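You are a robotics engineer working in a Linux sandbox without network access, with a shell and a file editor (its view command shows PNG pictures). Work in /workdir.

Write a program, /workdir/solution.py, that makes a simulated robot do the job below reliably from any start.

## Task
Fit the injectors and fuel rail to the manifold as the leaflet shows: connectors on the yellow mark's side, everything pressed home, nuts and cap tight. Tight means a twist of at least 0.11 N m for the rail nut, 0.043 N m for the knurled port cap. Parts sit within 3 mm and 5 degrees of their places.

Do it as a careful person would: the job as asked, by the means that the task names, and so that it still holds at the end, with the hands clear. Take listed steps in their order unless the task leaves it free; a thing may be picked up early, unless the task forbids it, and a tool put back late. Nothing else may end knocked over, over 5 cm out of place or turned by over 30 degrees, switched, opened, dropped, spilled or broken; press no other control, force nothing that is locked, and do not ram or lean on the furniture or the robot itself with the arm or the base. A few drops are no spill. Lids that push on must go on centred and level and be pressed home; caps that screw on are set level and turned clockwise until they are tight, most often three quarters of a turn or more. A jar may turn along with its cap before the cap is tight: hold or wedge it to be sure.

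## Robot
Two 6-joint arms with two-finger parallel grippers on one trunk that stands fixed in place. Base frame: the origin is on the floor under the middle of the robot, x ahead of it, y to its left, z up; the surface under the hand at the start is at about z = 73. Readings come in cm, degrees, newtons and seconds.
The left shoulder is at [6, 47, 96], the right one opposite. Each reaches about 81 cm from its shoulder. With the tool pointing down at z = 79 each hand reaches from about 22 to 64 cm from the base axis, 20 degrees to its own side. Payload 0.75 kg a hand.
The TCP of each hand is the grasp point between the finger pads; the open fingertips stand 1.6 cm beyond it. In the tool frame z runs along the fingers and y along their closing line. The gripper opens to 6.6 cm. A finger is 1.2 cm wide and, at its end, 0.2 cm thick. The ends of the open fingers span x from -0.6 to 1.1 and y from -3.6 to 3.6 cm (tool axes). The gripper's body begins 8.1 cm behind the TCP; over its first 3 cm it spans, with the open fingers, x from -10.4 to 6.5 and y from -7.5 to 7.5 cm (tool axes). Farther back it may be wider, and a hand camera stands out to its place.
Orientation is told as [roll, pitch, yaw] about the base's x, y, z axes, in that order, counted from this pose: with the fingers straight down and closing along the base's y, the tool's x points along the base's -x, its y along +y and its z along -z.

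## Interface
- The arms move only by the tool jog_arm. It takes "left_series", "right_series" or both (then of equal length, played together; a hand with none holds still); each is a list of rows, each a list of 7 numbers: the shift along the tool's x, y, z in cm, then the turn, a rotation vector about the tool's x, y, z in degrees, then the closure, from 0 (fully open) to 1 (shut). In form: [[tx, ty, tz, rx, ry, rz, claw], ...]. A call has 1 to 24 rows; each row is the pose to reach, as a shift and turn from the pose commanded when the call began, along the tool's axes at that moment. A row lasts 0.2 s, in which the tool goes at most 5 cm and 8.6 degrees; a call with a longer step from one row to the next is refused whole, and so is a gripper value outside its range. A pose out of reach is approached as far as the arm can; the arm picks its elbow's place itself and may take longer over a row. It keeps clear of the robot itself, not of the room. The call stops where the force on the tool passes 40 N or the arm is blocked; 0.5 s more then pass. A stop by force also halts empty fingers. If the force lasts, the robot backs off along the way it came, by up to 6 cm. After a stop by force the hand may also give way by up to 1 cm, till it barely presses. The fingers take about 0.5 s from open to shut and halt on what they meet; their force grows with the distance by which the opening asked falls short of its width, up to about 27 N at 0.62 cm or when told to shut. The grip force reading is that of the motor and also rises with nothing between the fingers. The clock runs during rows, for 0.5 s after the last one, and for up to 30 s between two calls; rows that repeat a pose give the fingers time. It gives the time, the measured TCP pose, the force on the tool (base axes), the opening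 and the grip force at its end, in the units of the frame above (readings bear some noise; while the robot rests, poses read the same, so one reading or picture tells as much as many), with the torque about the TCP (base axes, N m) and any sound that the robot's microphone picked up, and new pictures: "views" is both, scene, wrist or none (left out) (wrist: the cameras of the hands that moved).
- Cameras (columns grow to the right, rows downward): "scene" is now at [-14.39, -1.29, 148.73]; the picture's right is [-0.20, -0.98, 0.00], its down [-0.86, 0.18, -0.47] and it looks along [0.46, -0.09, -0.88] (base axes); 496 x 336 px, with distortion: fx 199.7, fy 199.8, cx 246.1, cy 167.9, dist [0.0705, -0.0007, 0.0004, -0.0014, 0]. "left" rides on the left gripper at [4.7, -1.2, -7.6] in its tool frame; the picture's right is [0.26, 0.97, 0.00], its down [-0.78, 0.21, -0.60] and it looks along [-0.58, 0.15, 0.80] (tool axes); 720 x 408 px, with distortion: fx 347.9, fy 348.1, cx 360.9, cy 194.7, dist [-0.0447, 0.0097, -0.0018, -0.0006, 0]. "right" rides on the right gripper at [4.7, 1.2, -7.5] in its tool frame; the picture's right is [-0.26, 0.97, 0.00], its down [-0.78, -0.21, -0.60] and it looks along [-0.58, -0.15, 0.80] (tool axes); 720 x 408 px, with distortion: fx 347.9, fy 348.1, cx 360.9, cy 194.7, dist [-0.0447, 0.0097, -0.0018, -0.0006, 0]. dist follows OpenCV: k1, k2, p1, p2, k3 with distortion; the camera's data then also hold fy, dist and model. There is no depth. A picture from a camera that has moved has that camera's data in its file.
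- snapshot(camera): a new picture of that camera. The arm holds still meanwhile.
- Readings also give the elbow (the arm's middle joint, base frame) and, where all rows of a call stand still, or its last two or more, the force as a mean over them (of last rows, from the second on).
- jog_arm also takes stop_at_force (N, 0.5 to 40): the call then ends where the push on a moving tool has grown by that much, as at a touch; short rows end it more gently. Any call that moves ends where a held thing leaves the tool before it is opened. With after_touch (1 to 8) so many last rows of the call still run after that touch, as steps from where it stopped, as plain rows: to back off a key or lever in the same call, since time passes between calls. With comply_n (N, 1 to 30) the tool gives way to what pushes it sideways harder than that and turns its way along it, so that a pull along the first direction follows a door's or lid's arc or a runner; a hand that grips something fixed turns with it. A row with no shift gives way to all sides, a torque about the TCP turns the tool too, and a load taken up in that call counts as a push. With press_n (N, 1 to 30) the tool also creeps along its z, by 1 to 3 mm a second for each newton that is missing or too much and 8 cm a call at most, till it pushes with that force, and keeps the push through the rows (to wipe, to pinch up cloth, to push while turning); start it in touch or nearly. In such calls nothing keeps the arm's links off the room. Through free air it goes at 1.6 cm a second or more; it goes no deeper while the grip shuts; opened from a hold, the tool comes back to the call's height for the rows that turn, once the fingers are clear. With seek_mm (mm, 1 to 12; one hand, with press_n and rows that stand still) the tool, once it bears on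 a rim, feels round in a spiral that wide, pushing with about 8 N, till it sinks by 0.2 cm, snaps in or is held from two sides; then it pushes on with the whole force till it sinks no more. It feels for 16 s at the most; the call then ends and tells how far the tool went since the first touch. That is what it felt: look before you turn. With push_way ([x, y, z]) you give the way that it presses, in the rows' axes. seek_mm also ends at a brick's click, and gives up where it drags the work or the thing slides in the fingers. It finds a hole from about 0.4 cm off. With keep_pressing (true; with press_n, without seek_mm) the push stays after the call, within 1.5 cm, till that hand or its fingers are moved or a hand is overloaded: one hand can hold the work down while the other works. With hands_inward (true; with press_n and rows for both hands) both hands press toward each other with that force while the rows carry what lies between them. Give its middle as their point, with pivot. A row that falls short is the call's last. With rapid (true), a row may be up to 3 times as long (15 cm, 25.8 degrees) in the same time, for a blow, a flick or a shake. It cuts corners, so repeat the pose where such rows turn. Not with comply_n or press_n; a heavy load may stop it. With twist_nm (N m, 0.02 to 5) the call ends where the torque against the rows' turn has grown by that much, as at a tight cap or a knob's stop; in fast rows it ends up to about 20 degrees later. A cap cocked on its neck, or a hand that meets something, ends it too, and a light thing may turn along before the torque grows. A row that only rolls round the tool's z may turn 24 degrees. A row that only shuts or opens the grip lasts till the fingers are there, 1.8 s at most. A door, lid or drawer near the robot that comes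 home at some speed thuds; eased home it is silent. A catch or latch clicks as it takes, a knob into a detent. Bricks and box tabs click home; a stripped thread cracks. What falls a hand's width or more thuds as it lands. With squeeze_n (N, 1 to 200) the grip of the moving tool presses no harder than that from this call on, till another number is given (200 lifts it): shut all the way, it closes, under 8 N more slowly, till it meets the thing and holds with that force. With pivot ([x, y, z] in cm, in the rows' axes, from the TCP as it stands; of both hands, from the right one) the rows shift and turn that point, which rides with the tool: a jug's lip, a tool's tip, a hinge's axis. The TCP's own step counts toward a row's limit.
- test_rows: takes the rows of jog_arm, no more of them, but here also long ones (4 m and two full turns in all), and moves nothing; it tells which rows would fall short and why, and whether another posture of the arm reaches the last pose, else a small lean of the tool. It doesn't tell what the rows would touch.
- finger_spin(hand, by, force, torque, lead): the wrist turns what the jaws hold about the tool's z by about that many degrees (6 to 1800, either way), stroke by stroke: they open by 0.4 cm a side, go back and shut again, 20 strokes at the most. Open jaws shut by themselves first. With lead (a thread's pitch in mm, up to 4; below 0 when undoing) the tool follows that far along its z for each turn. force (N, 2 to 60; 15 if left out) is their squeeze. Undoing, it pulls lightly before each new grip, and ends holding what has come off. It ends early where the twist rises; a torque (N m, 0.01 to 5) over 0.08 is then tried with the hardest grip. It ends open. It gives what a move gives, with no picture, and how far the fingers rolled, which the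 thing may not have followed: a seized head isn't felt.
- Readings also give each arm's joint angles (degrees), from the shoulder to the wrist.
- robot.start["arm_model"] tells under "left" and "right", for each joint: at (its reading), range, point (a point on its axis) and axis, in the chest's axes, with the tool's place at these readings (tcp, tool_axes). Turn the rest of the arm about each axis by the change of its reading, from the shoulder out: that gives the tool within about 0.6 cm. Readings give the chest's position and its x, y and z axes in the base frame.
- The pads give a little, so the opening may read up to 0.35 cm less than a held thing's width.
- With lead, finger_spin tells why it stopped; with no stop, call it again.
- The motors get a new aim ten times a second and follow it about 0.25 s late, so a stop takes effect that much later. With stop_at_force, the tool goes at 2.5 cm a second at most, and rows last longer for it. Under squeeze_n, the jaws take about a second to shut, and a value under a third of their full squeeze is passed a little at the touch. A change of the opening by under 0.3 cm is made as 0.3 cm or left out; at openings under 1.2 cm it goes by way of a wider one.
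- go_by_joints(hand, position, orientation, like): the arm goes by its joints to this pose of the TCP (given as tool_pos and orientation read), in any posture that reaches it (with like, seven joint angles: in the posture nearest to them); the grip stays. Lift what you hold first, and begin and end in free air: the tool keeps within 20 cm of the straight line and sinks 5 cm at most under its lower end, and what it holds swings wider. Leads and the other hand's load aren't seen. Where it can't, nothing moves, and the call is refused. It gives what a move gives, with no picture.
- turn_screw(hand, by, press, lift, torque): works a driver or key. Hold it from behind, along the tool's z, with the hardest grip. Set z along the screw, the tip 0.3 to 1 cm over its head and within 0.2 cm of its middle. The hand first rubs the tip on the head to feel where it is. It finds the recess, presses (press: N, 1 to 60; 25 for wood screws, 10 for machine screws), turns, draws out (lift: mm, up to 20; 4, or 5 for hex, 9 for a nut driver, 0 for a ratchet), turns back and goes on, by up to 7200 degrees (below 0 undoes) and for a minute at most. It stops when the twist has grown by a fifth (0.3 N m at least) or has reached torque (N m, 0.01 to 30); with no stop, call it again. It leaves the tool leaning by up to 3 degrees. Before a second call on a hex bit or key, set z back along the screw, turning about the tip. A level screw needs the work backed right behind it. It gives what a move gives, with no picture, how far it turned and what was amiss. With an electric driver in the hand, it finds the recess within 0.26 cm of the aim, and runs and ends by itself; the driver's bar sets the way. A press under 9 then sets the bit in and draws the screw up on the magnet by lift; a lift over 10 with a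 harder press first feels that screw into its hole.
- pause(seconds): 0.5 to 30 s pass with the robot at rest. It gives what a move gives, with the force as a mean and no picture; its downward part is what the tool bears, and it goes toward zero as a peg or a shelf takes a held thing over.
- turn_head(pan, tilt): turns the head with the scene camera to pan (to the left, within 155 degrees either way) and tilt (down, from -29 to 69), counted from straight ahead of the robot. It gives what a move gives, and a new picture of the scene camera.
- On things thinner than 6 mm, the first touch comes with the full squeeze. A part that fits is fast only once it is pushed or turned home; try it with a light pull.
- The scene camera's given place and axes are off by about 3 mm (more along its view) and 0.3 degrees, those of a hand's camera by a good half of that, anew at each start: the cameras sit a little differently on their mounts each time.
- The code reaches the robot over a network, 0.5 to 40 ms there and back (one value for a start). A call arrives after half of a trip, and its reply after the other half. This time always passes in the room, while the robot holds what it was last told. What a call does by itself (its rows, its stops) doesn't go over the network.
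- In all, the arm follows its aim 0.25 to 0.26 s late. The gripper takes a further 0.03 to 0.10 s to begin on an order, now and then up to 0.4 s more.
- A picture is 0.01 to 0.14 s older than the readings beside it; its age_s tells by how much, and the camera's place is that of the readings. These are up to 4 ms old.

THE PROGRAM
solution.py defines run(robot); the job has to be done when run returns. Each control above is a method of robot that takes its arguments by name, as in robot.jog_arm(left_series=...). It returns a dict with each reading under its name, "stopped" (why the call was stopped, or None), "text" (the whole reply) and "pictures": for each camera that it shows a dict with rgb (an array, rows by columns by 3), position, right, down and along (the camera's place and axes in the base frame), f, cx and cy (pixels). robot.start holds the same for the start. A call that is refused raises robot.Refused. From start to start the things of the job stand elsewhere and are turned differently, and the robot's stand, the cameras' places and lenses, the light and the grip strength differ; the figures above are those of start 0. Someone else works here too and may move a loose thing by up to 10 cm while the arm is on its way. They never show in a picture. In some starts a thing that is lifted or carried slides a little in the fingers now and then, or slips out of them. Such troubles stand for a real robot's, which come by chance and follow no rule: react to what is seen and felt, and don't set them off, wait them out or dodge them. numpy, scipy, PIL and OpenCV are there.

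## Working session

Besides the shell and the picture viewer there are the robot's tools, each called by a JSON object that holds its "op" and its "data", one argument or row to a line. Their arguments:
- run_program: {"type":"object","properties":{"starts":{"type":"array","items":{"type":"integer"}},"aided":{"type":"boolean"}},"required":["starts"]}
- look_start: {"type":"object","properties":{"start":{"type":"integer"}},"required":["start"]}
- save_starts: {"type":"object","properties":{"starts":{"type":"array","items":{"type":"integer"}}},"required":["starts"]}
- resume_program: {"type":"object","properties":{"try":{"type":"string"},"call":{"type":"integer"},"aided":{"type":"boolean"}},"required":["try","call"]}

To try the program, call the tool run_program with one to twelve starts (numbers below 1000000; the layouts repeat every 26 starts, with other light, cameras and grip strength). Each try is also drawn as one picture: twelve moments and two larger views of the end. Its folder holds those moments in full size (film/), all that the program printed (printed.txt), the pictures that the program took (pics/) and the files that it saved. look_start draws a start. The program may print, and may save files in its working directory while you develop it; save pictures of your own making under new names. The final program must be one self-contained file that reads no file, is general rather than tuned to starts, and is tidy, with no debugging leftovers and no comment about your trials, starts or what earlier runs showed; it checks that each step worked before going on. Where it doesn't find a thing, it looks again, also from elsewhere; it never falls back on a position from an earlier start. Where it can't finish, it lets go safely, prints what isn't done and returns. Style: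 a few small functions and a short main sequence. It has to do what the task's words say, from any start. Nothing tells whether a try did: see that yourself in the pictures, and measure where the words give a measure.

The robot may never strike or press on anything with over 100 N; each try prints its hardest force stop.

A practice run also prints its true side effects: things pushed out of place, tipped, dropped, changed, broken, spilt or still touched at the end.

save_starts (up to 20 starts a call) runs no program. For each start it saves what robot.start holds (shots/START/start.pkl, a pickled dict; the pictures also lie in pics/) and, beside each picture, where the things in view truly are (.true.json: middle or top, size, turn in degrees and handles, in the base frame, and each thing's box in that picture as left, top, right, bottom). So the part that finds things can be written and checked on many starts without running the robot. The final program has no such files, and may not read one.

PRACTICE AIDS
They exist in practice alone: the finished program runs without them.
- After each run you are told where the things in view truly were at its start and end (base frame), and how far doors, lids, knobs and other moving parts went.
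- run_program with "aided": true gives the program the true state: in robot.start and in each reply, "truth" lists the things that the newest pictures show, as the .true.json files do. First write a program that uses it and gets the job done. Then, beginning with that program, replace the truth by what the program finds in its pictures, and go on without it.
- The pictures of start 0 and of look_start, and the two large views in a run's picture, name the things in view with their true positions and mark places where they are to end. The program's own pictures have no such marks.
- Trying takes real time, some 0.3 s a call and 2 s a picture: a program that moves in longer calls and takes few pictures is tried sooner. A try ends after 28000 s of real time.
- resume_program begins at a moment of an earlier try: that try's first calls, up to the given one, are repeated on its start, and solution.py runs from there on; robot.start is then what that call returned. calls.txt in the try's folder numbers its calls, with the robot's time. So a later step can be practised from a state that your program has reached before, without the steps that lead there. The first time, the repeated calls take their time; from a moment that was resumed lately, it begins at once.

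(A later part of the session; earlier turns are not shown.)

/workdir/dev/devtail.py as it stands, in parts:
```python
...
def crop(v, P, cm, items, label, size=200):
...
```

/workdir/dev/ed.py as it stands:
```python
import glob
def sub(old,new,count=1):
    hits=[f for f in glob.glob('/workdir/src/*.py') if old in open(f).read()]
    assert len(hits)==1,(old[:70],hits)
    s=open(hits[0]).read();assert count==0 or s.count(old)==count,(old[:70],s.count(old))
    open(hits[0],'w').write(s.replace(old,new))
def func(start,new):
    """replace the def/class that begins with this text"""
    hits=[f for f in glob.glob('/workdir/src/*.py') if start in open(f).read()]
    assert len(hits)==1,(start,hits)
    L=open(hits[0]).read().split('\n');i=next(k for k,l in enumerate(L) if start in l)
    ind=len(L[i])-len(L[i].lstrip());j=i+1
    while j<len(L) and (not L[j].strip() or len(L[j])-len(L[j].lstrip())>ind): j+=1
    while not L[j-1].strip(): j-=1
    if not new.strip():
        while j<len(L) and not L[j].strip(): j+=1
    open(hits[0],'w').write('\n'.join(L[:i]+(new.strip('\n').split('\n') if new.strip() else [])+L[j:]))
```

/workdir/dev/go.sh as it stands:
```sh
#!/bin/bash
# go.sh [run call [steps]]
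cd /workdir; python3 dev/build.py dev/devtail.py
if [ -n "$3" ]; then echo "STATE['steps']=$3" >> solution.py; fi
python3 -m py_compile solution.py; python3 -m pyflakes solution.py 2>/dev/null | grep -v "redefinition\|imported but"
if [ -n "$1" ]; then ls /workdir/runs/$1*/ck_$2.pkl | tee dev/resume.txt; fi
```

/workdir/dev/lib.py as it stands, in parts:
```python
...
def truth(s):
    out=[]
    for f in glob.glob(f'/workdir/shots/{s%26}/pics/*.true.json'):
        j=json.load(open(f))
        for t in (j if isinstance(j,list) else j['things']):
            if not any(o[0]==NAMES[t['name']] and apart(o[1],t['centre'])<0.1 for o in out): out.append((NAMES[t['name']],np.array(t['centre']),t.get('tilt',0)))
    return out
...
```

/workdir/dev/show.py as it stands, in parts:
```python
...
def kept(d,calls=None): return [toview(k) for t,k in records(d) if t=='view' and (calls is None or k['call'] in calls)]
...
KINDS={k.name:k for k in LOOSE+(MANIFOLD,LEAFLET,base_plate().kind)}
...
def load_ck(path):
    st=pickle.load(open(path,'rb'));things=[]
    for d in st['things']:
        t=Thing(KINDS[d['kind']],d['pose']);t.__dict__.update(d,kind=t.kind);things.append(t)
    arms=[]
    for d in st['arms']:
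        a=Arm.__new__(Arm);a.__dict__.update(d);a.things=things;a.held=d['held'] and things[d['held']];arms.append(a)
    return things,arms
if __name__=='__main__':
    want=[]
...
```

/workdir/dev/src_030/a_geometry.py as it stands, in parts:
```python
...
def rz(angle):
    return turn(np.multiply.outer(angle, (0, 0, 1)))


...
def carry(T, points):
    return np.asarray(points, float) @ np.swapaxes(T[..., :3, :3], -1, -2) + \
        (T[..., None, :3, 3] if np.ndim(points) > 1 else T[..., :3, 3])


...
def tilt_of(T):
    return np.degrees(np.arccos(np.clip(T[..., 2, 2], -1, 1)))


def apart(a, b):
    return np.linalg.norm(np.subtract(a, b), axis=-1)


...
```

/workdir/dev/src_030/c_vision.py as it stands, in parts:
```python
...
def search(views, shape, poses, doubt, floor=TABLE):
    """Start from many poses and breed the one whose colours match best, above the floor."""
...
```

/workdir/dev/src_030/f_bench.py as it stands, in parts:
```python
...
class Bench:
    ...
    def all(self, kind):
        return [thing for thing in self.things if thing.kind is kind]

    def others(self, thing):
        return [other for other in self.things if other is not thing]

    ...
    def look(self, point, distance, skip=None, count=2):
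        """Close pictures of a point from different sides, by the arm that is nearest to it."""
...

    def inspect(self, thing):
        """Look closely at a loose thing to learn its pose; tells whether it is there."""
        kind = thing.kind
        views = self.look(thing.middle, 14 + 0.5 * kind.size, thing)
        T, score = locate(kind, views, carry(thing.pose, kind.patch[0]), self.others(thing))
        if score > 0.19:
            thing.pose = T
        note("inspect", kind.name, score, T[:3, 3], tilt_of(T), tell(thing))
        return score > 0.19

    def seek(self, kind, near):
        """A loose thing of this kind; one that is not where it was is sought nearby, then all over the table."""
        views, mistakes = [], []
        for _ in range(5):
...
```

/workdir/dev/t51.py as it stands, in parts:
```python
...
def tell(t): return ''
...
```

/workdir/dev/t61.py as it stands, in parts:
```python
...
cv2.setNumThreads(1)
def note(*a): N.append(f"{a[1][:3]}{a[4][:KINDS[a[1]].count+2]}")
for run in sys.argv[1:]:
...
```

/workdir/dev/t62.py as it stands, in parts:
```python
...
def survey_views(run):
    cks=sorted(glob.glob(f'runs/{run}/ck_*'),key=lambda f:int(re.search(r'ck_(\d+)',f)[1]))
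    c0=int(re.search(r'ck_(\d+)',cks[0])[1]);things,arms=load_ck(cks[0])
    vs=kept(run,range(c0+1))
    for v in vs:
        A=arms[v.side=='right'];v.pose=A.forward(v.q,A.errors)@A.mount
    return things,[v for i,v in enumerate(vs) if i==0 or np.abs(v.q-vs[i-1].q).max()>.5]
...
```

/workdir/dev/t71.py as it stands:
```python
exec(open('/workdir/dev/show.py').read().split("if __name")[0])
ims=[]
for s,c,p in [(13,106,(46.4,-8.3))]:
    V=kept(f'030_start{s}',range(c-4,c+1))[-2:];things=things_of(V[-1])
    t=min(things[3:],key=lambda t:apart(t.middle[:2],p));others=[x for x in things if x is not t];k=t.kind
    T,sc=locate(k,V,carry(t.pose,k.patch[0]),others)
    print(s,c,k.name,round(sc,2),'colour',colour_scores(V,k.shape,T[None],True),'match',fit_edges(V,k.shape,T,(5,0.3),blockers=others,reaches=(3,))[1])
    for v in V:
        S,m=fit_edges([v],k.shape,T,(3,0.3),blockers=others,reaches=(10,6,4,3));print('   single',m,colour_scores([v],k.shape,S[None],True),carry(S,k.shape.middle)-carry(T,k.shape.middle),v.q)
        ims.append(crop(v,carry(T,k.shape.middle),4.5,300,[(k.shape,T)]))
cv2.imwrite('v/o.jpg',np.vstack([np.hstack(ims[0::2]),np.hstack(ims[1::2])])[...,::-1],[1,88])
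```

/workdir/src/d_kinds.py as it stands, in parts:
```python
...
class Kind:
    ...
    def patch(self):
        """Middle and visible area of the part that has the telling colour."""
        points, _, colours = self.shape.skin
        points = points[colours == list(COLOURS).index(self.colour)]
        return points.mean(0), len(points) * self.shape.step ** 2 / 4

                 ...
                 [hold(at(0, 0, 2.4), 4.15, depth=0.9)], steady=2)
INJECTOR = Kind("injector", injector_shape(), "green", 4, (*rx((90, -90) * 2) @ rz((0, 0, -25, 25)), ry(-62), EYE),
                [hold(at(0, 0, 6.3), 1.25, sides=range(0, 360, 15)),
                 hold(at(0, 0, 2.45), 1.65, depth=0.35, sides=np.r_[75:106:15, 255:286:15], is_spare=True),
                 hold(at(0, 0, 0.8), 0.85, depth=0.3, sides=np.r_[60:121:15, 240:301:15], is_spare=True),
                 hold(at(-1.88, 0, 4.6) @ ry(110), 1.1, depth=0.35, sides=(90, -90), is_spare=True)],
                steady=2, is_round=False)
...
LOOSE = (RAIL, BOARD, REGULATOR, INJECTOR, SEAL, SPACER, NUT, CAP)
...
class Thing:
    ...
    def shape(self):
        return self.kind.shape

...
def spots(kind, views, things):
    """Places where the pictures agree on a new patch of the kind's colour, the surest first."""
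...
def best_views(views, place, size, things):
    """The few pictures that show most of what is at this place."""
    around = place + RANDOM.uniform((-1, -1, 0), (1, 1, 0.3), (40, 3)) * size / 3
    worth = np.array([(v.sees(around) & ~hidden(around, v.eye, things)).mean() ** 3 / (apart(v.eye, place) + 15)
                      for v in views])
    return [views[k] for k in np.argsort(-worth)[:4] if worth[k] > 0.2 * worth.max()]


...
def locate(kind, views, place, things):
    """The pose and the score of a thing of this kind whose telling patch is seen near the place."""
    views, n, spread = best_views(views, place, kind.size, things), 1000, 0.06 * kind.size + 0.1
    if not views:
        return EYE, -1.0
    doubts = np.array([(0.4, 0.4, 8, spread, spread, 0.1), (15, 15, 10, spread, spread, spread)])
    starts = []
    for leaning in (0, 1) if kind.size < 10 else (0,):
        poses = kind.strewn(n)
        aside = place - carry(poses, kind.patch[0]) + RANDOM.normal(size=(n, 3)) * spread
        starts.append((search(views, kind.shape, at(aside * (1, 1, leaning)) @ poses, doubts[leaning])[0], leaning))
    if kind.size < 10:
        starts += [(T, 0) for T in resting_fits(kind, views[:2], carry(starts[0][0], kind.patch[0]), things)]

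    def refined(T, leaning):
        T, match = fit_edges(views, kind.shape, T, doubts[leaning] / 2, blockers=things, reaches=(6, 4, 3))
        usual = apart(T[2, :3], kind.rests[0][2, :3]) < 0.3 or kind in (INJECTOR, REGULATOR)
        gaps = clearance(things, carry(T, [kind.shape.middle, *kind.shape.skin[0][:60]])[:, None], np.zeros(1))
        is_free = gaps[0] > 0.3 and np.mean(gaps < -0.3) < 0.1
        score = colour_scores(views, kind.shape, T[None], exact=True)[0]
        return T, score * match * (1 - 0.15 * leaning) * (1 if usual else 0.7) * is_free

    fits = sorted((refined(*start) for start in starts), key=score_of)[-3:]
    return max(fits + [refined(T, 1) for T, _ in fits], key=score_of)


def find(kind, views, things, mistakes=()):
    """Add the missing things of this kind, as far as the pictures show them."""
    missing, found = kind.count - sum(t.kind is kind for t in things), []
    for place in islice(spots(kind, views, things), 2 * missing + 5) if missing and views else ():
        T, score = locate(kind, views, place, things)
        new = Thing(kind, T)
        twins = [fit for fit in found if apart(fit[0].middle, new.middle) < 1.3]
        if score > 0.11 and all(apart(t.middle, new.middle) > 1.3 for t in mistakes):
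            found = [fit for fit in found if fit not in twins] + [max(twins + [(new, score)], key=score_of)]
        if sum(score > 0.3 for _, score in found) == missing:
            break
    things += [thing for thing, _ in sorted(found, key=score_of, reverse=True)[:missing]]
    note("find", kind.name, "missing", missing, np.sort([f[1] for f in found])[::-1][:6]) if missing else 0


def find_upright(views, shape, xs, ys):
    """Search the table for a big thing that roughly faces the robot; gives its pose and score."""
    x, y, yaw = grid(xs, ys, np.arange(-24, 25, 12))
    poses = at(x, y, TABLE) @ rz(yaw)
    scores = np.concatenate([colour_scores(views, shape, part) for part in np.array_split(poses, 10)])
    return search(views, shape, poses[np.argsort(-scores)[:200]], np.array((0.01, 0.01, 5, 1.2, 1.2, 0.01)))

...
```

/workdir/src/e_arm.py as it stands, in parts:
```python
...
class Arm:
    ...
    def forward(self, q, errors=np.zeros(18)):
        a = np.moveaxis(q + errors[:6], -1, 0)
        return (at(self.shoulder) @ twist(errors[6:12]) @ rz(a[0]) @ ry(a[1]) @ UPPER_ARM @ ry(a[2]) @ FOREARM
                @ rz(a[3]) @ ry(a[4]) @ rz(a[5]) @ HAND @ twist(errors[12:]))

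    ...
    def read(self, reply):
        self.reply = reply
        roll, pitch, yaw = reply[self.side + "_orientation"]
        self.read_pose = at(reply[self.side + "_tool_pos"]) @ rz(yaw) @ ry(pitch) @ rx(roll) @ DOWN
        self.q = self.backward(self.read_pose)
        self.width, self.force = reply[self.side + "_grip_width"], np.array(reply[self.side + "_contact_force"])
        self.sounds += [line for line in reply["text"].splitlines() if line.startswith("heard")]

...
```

View /workdir/v/o.jpg

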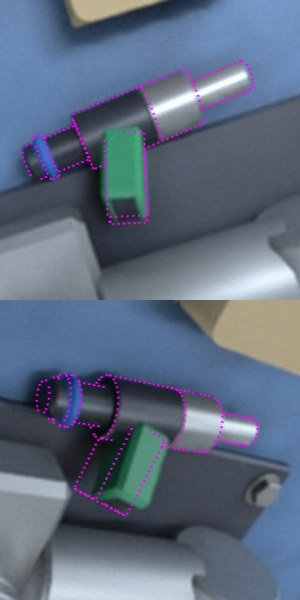

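```bash
cd /workdir; python3 - <<'EOF'
exec(open('dev/ed.py').read())
sub('''    return max(fits + [refined(T, 1) for T, _ in fits], key=score_of)
''','''    rolled = fits[-1][0] @ rz((-36, -24, -12, 12, 24, 36)) if kind is INJECTOR else []
    return max(fits + [refined(T, 1) for T in [*rolled, *(T for T, _ in fits)]], key=score_of)
''')
EOF
dev/go.sh; sed -i "s/print(s,c,k.name,round(sc,2),/print(s,c,k.name,round(sc,2),T[2,:3],/" dev/t71.py; python3 dev/t71.py; python3 dev/t61.py 030_start13 030_start21 029_start22 & python3 dev/t61.py 029_start4 030_start2 029_start26; wait
```

```text
13 106 injector 0.27 [-0.7  -0.71  0.03] colour [0.57] match 0.5628587987400727
   single 0.6324075965809373 [0.51] [-0.   -0.06 -0.32] [ 46.68  35.09  83.31  -3.6   42.51 140.15]
   single 0.5924025228974003 [0.67] [ 0.1  -0.04 -0.11] [ 59.06  39.53  81.48 -33.49  49.82 128.92]
030_start13 50 15 56s [0.69 0.77 0.04] rai[0.5] boa[0.52] reg[0.45] inj[0.38 0.33 0.12] sea[0.44 0.4  0.39 0.36] spa[0.61 0.58] nut[0.33 0.28] cap[0.45 0.13 0.11]
    BAD injector [49.01 -8.34 74.2 ] [ 1.92 -0.81 -0.34] 62 90
030_start21 56 16 54s [ 0.42  0.57 -0.05] rai[0.52] boa[0.59] reg[0.51] inj[0.46 0.46 0.44 0.38] sea[0.6  0.59 0.59 0.57] spa[0.66 0.66] nut[0.33 0.3 ] cap[0.57 0.2 ]
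    BAD board [53.42 22.41 74.21] [ 0.01 -0.66  0.06] 0 0
029_start22 38 16 49s [ 0.57  0.12 -0.02] rai[0.23 0.14] boa[0.58] reg[0.42] inj[0.4  0.38 0.31 0.22] sea[0.56 0.5  0.5  0.45] spa[0.7  0.64] nut[0.36 0.35] cap[0.55]
    BAD rail [25.59 -5.67 75.34] [-4.48 -1.69  0.06] 1 0
029_start4 38 16 56s [ 0.52  0.34 -0.  ] rai[0.48] boa[0.71] reg[0.47] inj[0.42 0.4  0.22 0.21] sea[0.52 0.48 0.44 0.42] spa[0.73 0.66 0.18] nut[0.39 0.37] cap[0.47 0.13]
    BAD spacer [ 29.43 -35.26  74.25] [ 0.51 -0.2   0.05] 1 0
    BAD nut [ 42.3  -40.95  73.43] [ 0.58  0.01 -0.07] 1 0
    BAD cap [ 35.65 -36.47  73.72] [ 0.53 -0.11 -0.08] 0 0
030_start2 54 16 55s [ 0.96  0.03 -0.02] rai[0.45] boa[0.62] reg[0.57] inj[0.48 0.45 0.44 0.43] sea[0.61 0.6  0.6  0.56] spa[0.67 0.66 0.19] nut[0.4  0.38] cap[0.57 0.19]
    BAD board [54.05 26.62 74.28] [ 0.09 -0.9   0.09] 0 0
029_start26 42 16 60s [ 0.9   1.14 -0.09] rai[0.44] boa[0.5] reg[0.49] inj[0.36 0.34 0.33 0.31] sea[0.52 0.44 0.39 0.37] spa[0.59 0.51 0.21] nut[0.31 0.31] cap[0.41]
```

View /workdir/v/o.jpg

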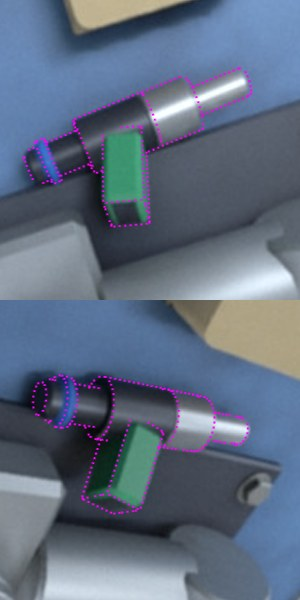

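```bash
cd /workdir; python3 - <<'EOF'
exec(open('dev/ed.py').read())
sub("rz((0, 0, -25, 25))","rz((0, 0, -40, 40))")
sub("np.mean(gaps < -0.3) < 0.1","np.mean(gaps < -0.4) < 0.15")
EOF
cat > dev/t77.py <<'EOF'
exec(open('/workdir/dev/show.py').read().split("if __name")[0])
import re
cv2.setNumThreads(1)
run,kn=sys.argv[1:3]
cks=sorted(glob.glob(f'runs/{run}/ck_*'),key=lambda f:int(re.search(r'ck_(\d+)',f)[1]))
c0=int(re.search(r'ck_(\d+)',cks[0])[1]);things,arms=load_ck(cks[0]);kind=KINDS[kn]
order=[k.name for k in LOOSE];things=things[:3]+[t for t in things[3:] if order.index(t.kind.name)<order.index(kn)]
vs=kept(run,range(c0+1))
for v in vs:
    A=arms[v.side=='right'];v.pose=A.forward(v.q,A.errors)@A.mount
print([t for t in truth(int(run.split('start')[1])) if t[0]==kn])
ims=[]
for place in islice(spots(kind,vs,things),kind.count+1):
    for r in range(2):
        T,sc=locate(kind,vs,place,things);print(place,round(sc,2),carry(T,kind.shape.middle),T[2,:3])
    b=best_views(vs,place,kind.size,things)
    ims.append(np.vstack([crop(v,place,kind.size*0.7,220,[(kind.shape,T)]) for v in (b*4)[:3]]))
cv2.imwrite('v/o.jpg',np.hstack(ims)[...,::-1],[1,88])
EOF
python3 dev/t77.py 029_start22 rail;  python3 dev/t77.py 030_start13 injector
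```

```text
[('rail', array([29.5, -4.1, 75.3]), 0)]
[27.79 -0.58 73.89] 0.45 [29.86 -3.9  75.25] [-0.01 -0.    1.  ]
[27.79 -0.58 73.89] 0.48 [29.86 -3.89 75.29] [-0.01  0.    1.  ]
[ 28.6  -15.54  74.96] 0.13 [ 25.62 -12.19  75.38] [0.01 0.   1.  ]
[ 28.6  -15.54  74.96] 0.13 [ 25.64 -12.37  75.35] [ 0. -0.  1.]
[('injector', array([41.2,  9.2, 74.1]), 72), ('injector', array([46.4, -8.3, 74.5]), 90), ('injector', array([55. , 26.2, 73.9]), 90), ('injector', array([37.5, 12.1, 73.8]), 90)]
[55.32 26.33 73.7 ] 0.39 [56.03 26.89 73.8 ] [-0.01 -1.    0.01]
[55.32 26.33 73.7 ] 0.38 [56.03 26.89 73.81] [-0. -1.  0.]
[46.05 -7.87 75.1 ] 0.25 [47.04 -7.51 74.56] [-0.78 -0.63  0.01]
[46.05 -7.87 75.1 ] 0.12 [44.63 -8.7  76.02] [0.85 0.46 0.26]
[40.04 10.56 73.68] 0.34 [42.08  9.99 74.15] [ 0.33 -0.89  0.3 ]
[40.04 10.56 73.68] 0.34 [38.45 12.87 73.84] [-0. -1.  0.]
```

View /workdir/v/o.jpg

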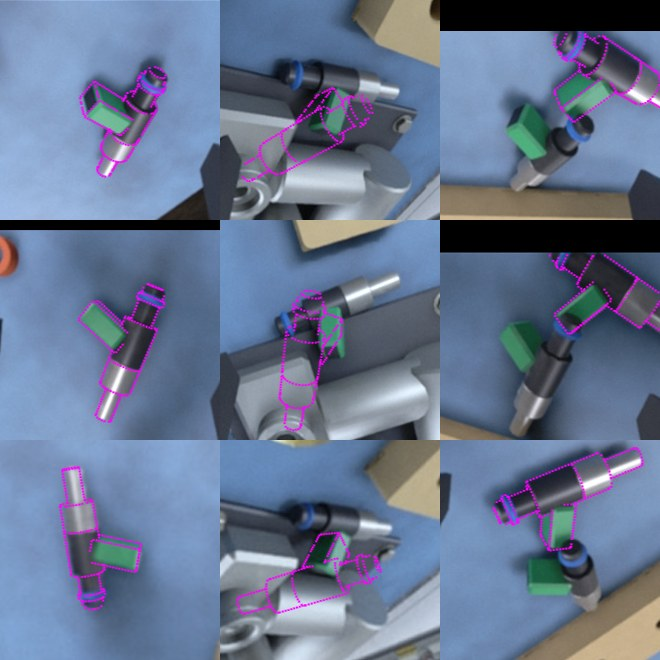

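```bash
cd /workdir; python3 - <<'EOF'
exec(open('dev/ed.py').read())
func("def find(kind",'''
def find(kind, views, things, mistakes=()):
    """Add the missing things of this kind as far as the pictures show them, the doubtful ones last."""
    def missing():
        return kind.count - sum(t.kind is kind for t in things)

    def add(T, score, least):
        new = Thing(kind, T)
        if missing() and score > least and all(apart(t.middle, new.middle) > 1.3 for t in [*things, *mistakes]):
            things.append(new)

    fits = []
    for _ in range(2):
        for place in islice(spots(kind, views, things), missing() + 4) if missing() and views else ():
            if missing():
                fits.append(locate(kind, views, place, things))
                add(*fits[-1], 0.3)
    for fit in sorted(fits, key=score_of, reverse=True):
        add(*fit, 0.11)
    note("find", kind.name, "missing", missing(), np.array([f[1] for f in fits])) if fits else 0
''')
func("def inspect(self",'''
    def inspect(self, thing):
        """Look closely at a loose thing to learn its pose; tells whether it is there."""
        kind, fits = thing.kind, []
        views = self.look(thing.middle, 14 + 0.5 * kind.size, thing)
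        while len(fits) < 3 and all(score < 0.3 for _, score in fits):
            fits.append(locate(kind, views, carry(thing.pose, kind.patch[0]), self.others(thing)))
        T, score = max(fits, key=score_of)
        if score > 0.19:
            thing.pose = T
        note("inspect", kind.name, np.array([f[1] for f in fits]), T[:3, 3], tilt_of(T), tell(thing))
        return score > 0.19
''')
sub("""N.append(f"{a[1][:3]}{a[4][:KINDS[a[1]].count+2]}")""","x") if 0 else 0
EOF
sed -i 's/{a\[4\]\[:KINDS\[a\[1\]\].count+2\]}/{a[4]}/' dev/t61.py
dev/go.sh;  python3 dev/t61.py 030_start13 030_start21 029_start22 030_start18 & python3 dev/t61.py 029_start4 030_start2 029_start26 030_start6; wait
```

```text
029_start4 38 16 81s [0.51 0.33 0.  ] rai[0.48] boa[0.71] reg[0.47] inj[0.42 0.22 0.4  0.11 0.2  0.24] sea[0.43 0.51 0.46 0.01 0.48] spa[0.19 0.66 0.11 0.74] nut[0.37 0.4 ] cap[0.07 0.   0.09 0.44]
    BAD spacer [ 29.44 -35.26  74.23] [ 0.53 -0.2   0.03] 0 0
    BAD nut [ 42.29 -40.97  73.39] [ 0.58  0.   -0.11] 0 0
    BAD cap [ 35.66 -36.46  73.73] [ 0.56 -0.1  -0.07] 0 0
030_start2 54 16 62s [ 0.96  0.03 -0.02] rai[0.45] boa[0.66] reg[0.57] inj[0.45 0.43 0.48 0.45] sea[0.55 0.61 0.6  0.61] spa[0.66 0.17 0.69] nut[0.37 0.4 ] cap[0.17 0.08 0.54]
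029_start26 42 16 60s [ 0.91  1.12 -0.09] rai[0.48] boa[0.52] reg[0.02 0.49] inj[0.34 0.33 0.34 0.35] sea[0.54 0.36 0.   0.43 0.38] spa[0.59 0.21 0.09 0.52] nut[0.32 0.32] cap[0.01 0.4 ]
030_start6 48 16 73s [0.67 0.09 0.  ] rai[0.4] boa[0.67] reg[0.43] inj[0.36 0.42 0.45 0.39] sea[0.55 0.54 0.54 0.51] spa[0.46 0.   0.26 0.55] nut[0.29 0.15 0.39 0.08 0.08 0.08 0.3  0.06 0.06 0.08 0.08] cap[0.37]
    BAD injector [69.77 17.59 73.81] [ 0.   -0.6  -0.09] 90 90
    BAD seal [62.71 37.11 73.53] [ 0.44 -0.38  0.03] 0 0
    BAD spacer [ 48.92 -33.81  74.2 ] [-0.85 -0.2   0.  ] 0 0
    BAD spacer [ 48.08 -37.98  74.2 ] [-0.89 -0.17 -0.  ] 0 0
    BAD nut [ 31.37 -42.38  73.38] [-1.    0.03 -0.12] 0 0
    BAD nut [ 38.64 -35.48  73.62] [-0.83 -0.07  0.12] 2 0
    BAD cap [ 54.23 -19.63  73.69] [-0.65 -0.22 -0.11] 0 0
030_start13 50 16 65s [0.67 0.78 0.01] rai[0.5] boa[0.52] reg[0.45] inj[0.38 0.08 0.33 0.25 0.34] sea[0.4  0.4  0.38 0.4 ] spa[0.56 0.62] nut[0.36 0.29 0.3 ] cap[0.44]
030_start21 56 16 50s [ 0.42  0.57 -0.06] rai[0.56] boa[0.7] reg[0.51] inj[0.38 0.44 0.46 0.46] sea[0.58 0.57 0.61 0.58] spa[0.66 0.67] nut[0.34 0.32] cap[0.23 0.56]
029_start22 38 16 69s [ 0.57  0.14 -0.03] rai[0.47] boa[0.67] reg[0.45] inj[0.39 0.23 0.25 0.38 0.21 0.26] sea[0.49 0.5  0.43 0.02 0.55] spa[0.   0.64 0.7 ] nut[0.38 0.38] cap[0.54]
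030_start18 50 16 158s [ 1.11 -0.18 -0.04] rai[0.21 0.24 0.32] boa[0.48] reg[0.2  0.07 0.   0.05 0.05 0.25 0.08 0.   0.06 0.04] inj[0.15 0.19 0.27 0.28 0.15 0.18 0.28 0.29] sea[ 0.23  0.22  0.51  0.3   0.04 -0.    0.02  0.01  0.24  0.23  0.    0.    0.    0.05] spa[0.33 0.16 0.07 0.08 0.01 0.03 0.42] nut[0.12 0.24 0.04 0.   0.03 0.05 0.14 0.24 0.   0.   0.02 0.05] cap[0.19 0.32]
    BAD rail [ 34.87 -12.14  74.88] [-0.54  0.44 -0.37] 1 0
    BAD board [54.11 31.81 74.47] [-0.   -0.51  0.31] 0 0
    BAD regulator [47.82 36.44 75.03] [ 0.71  0.11 -0.03] 90 90
    BAD injector [35.52 33.23 73.67] [ 0.51  0.   -0.18] 90 90
    BAD injector [32.84 22.99 73.83] [ 0.43  0.26 -0.02] 90 90
    BAD seal [47.84 23.62 73.32] [ 0.63 -0.1  -0.14] 0 0
    BAD seal [46.33 30.24 73.35] [ 0.62  0.01 -0.11] 0 0
    BAD nut [54.48 44.57 73.83] [-0.14 71.24  0.37] 90 0
```

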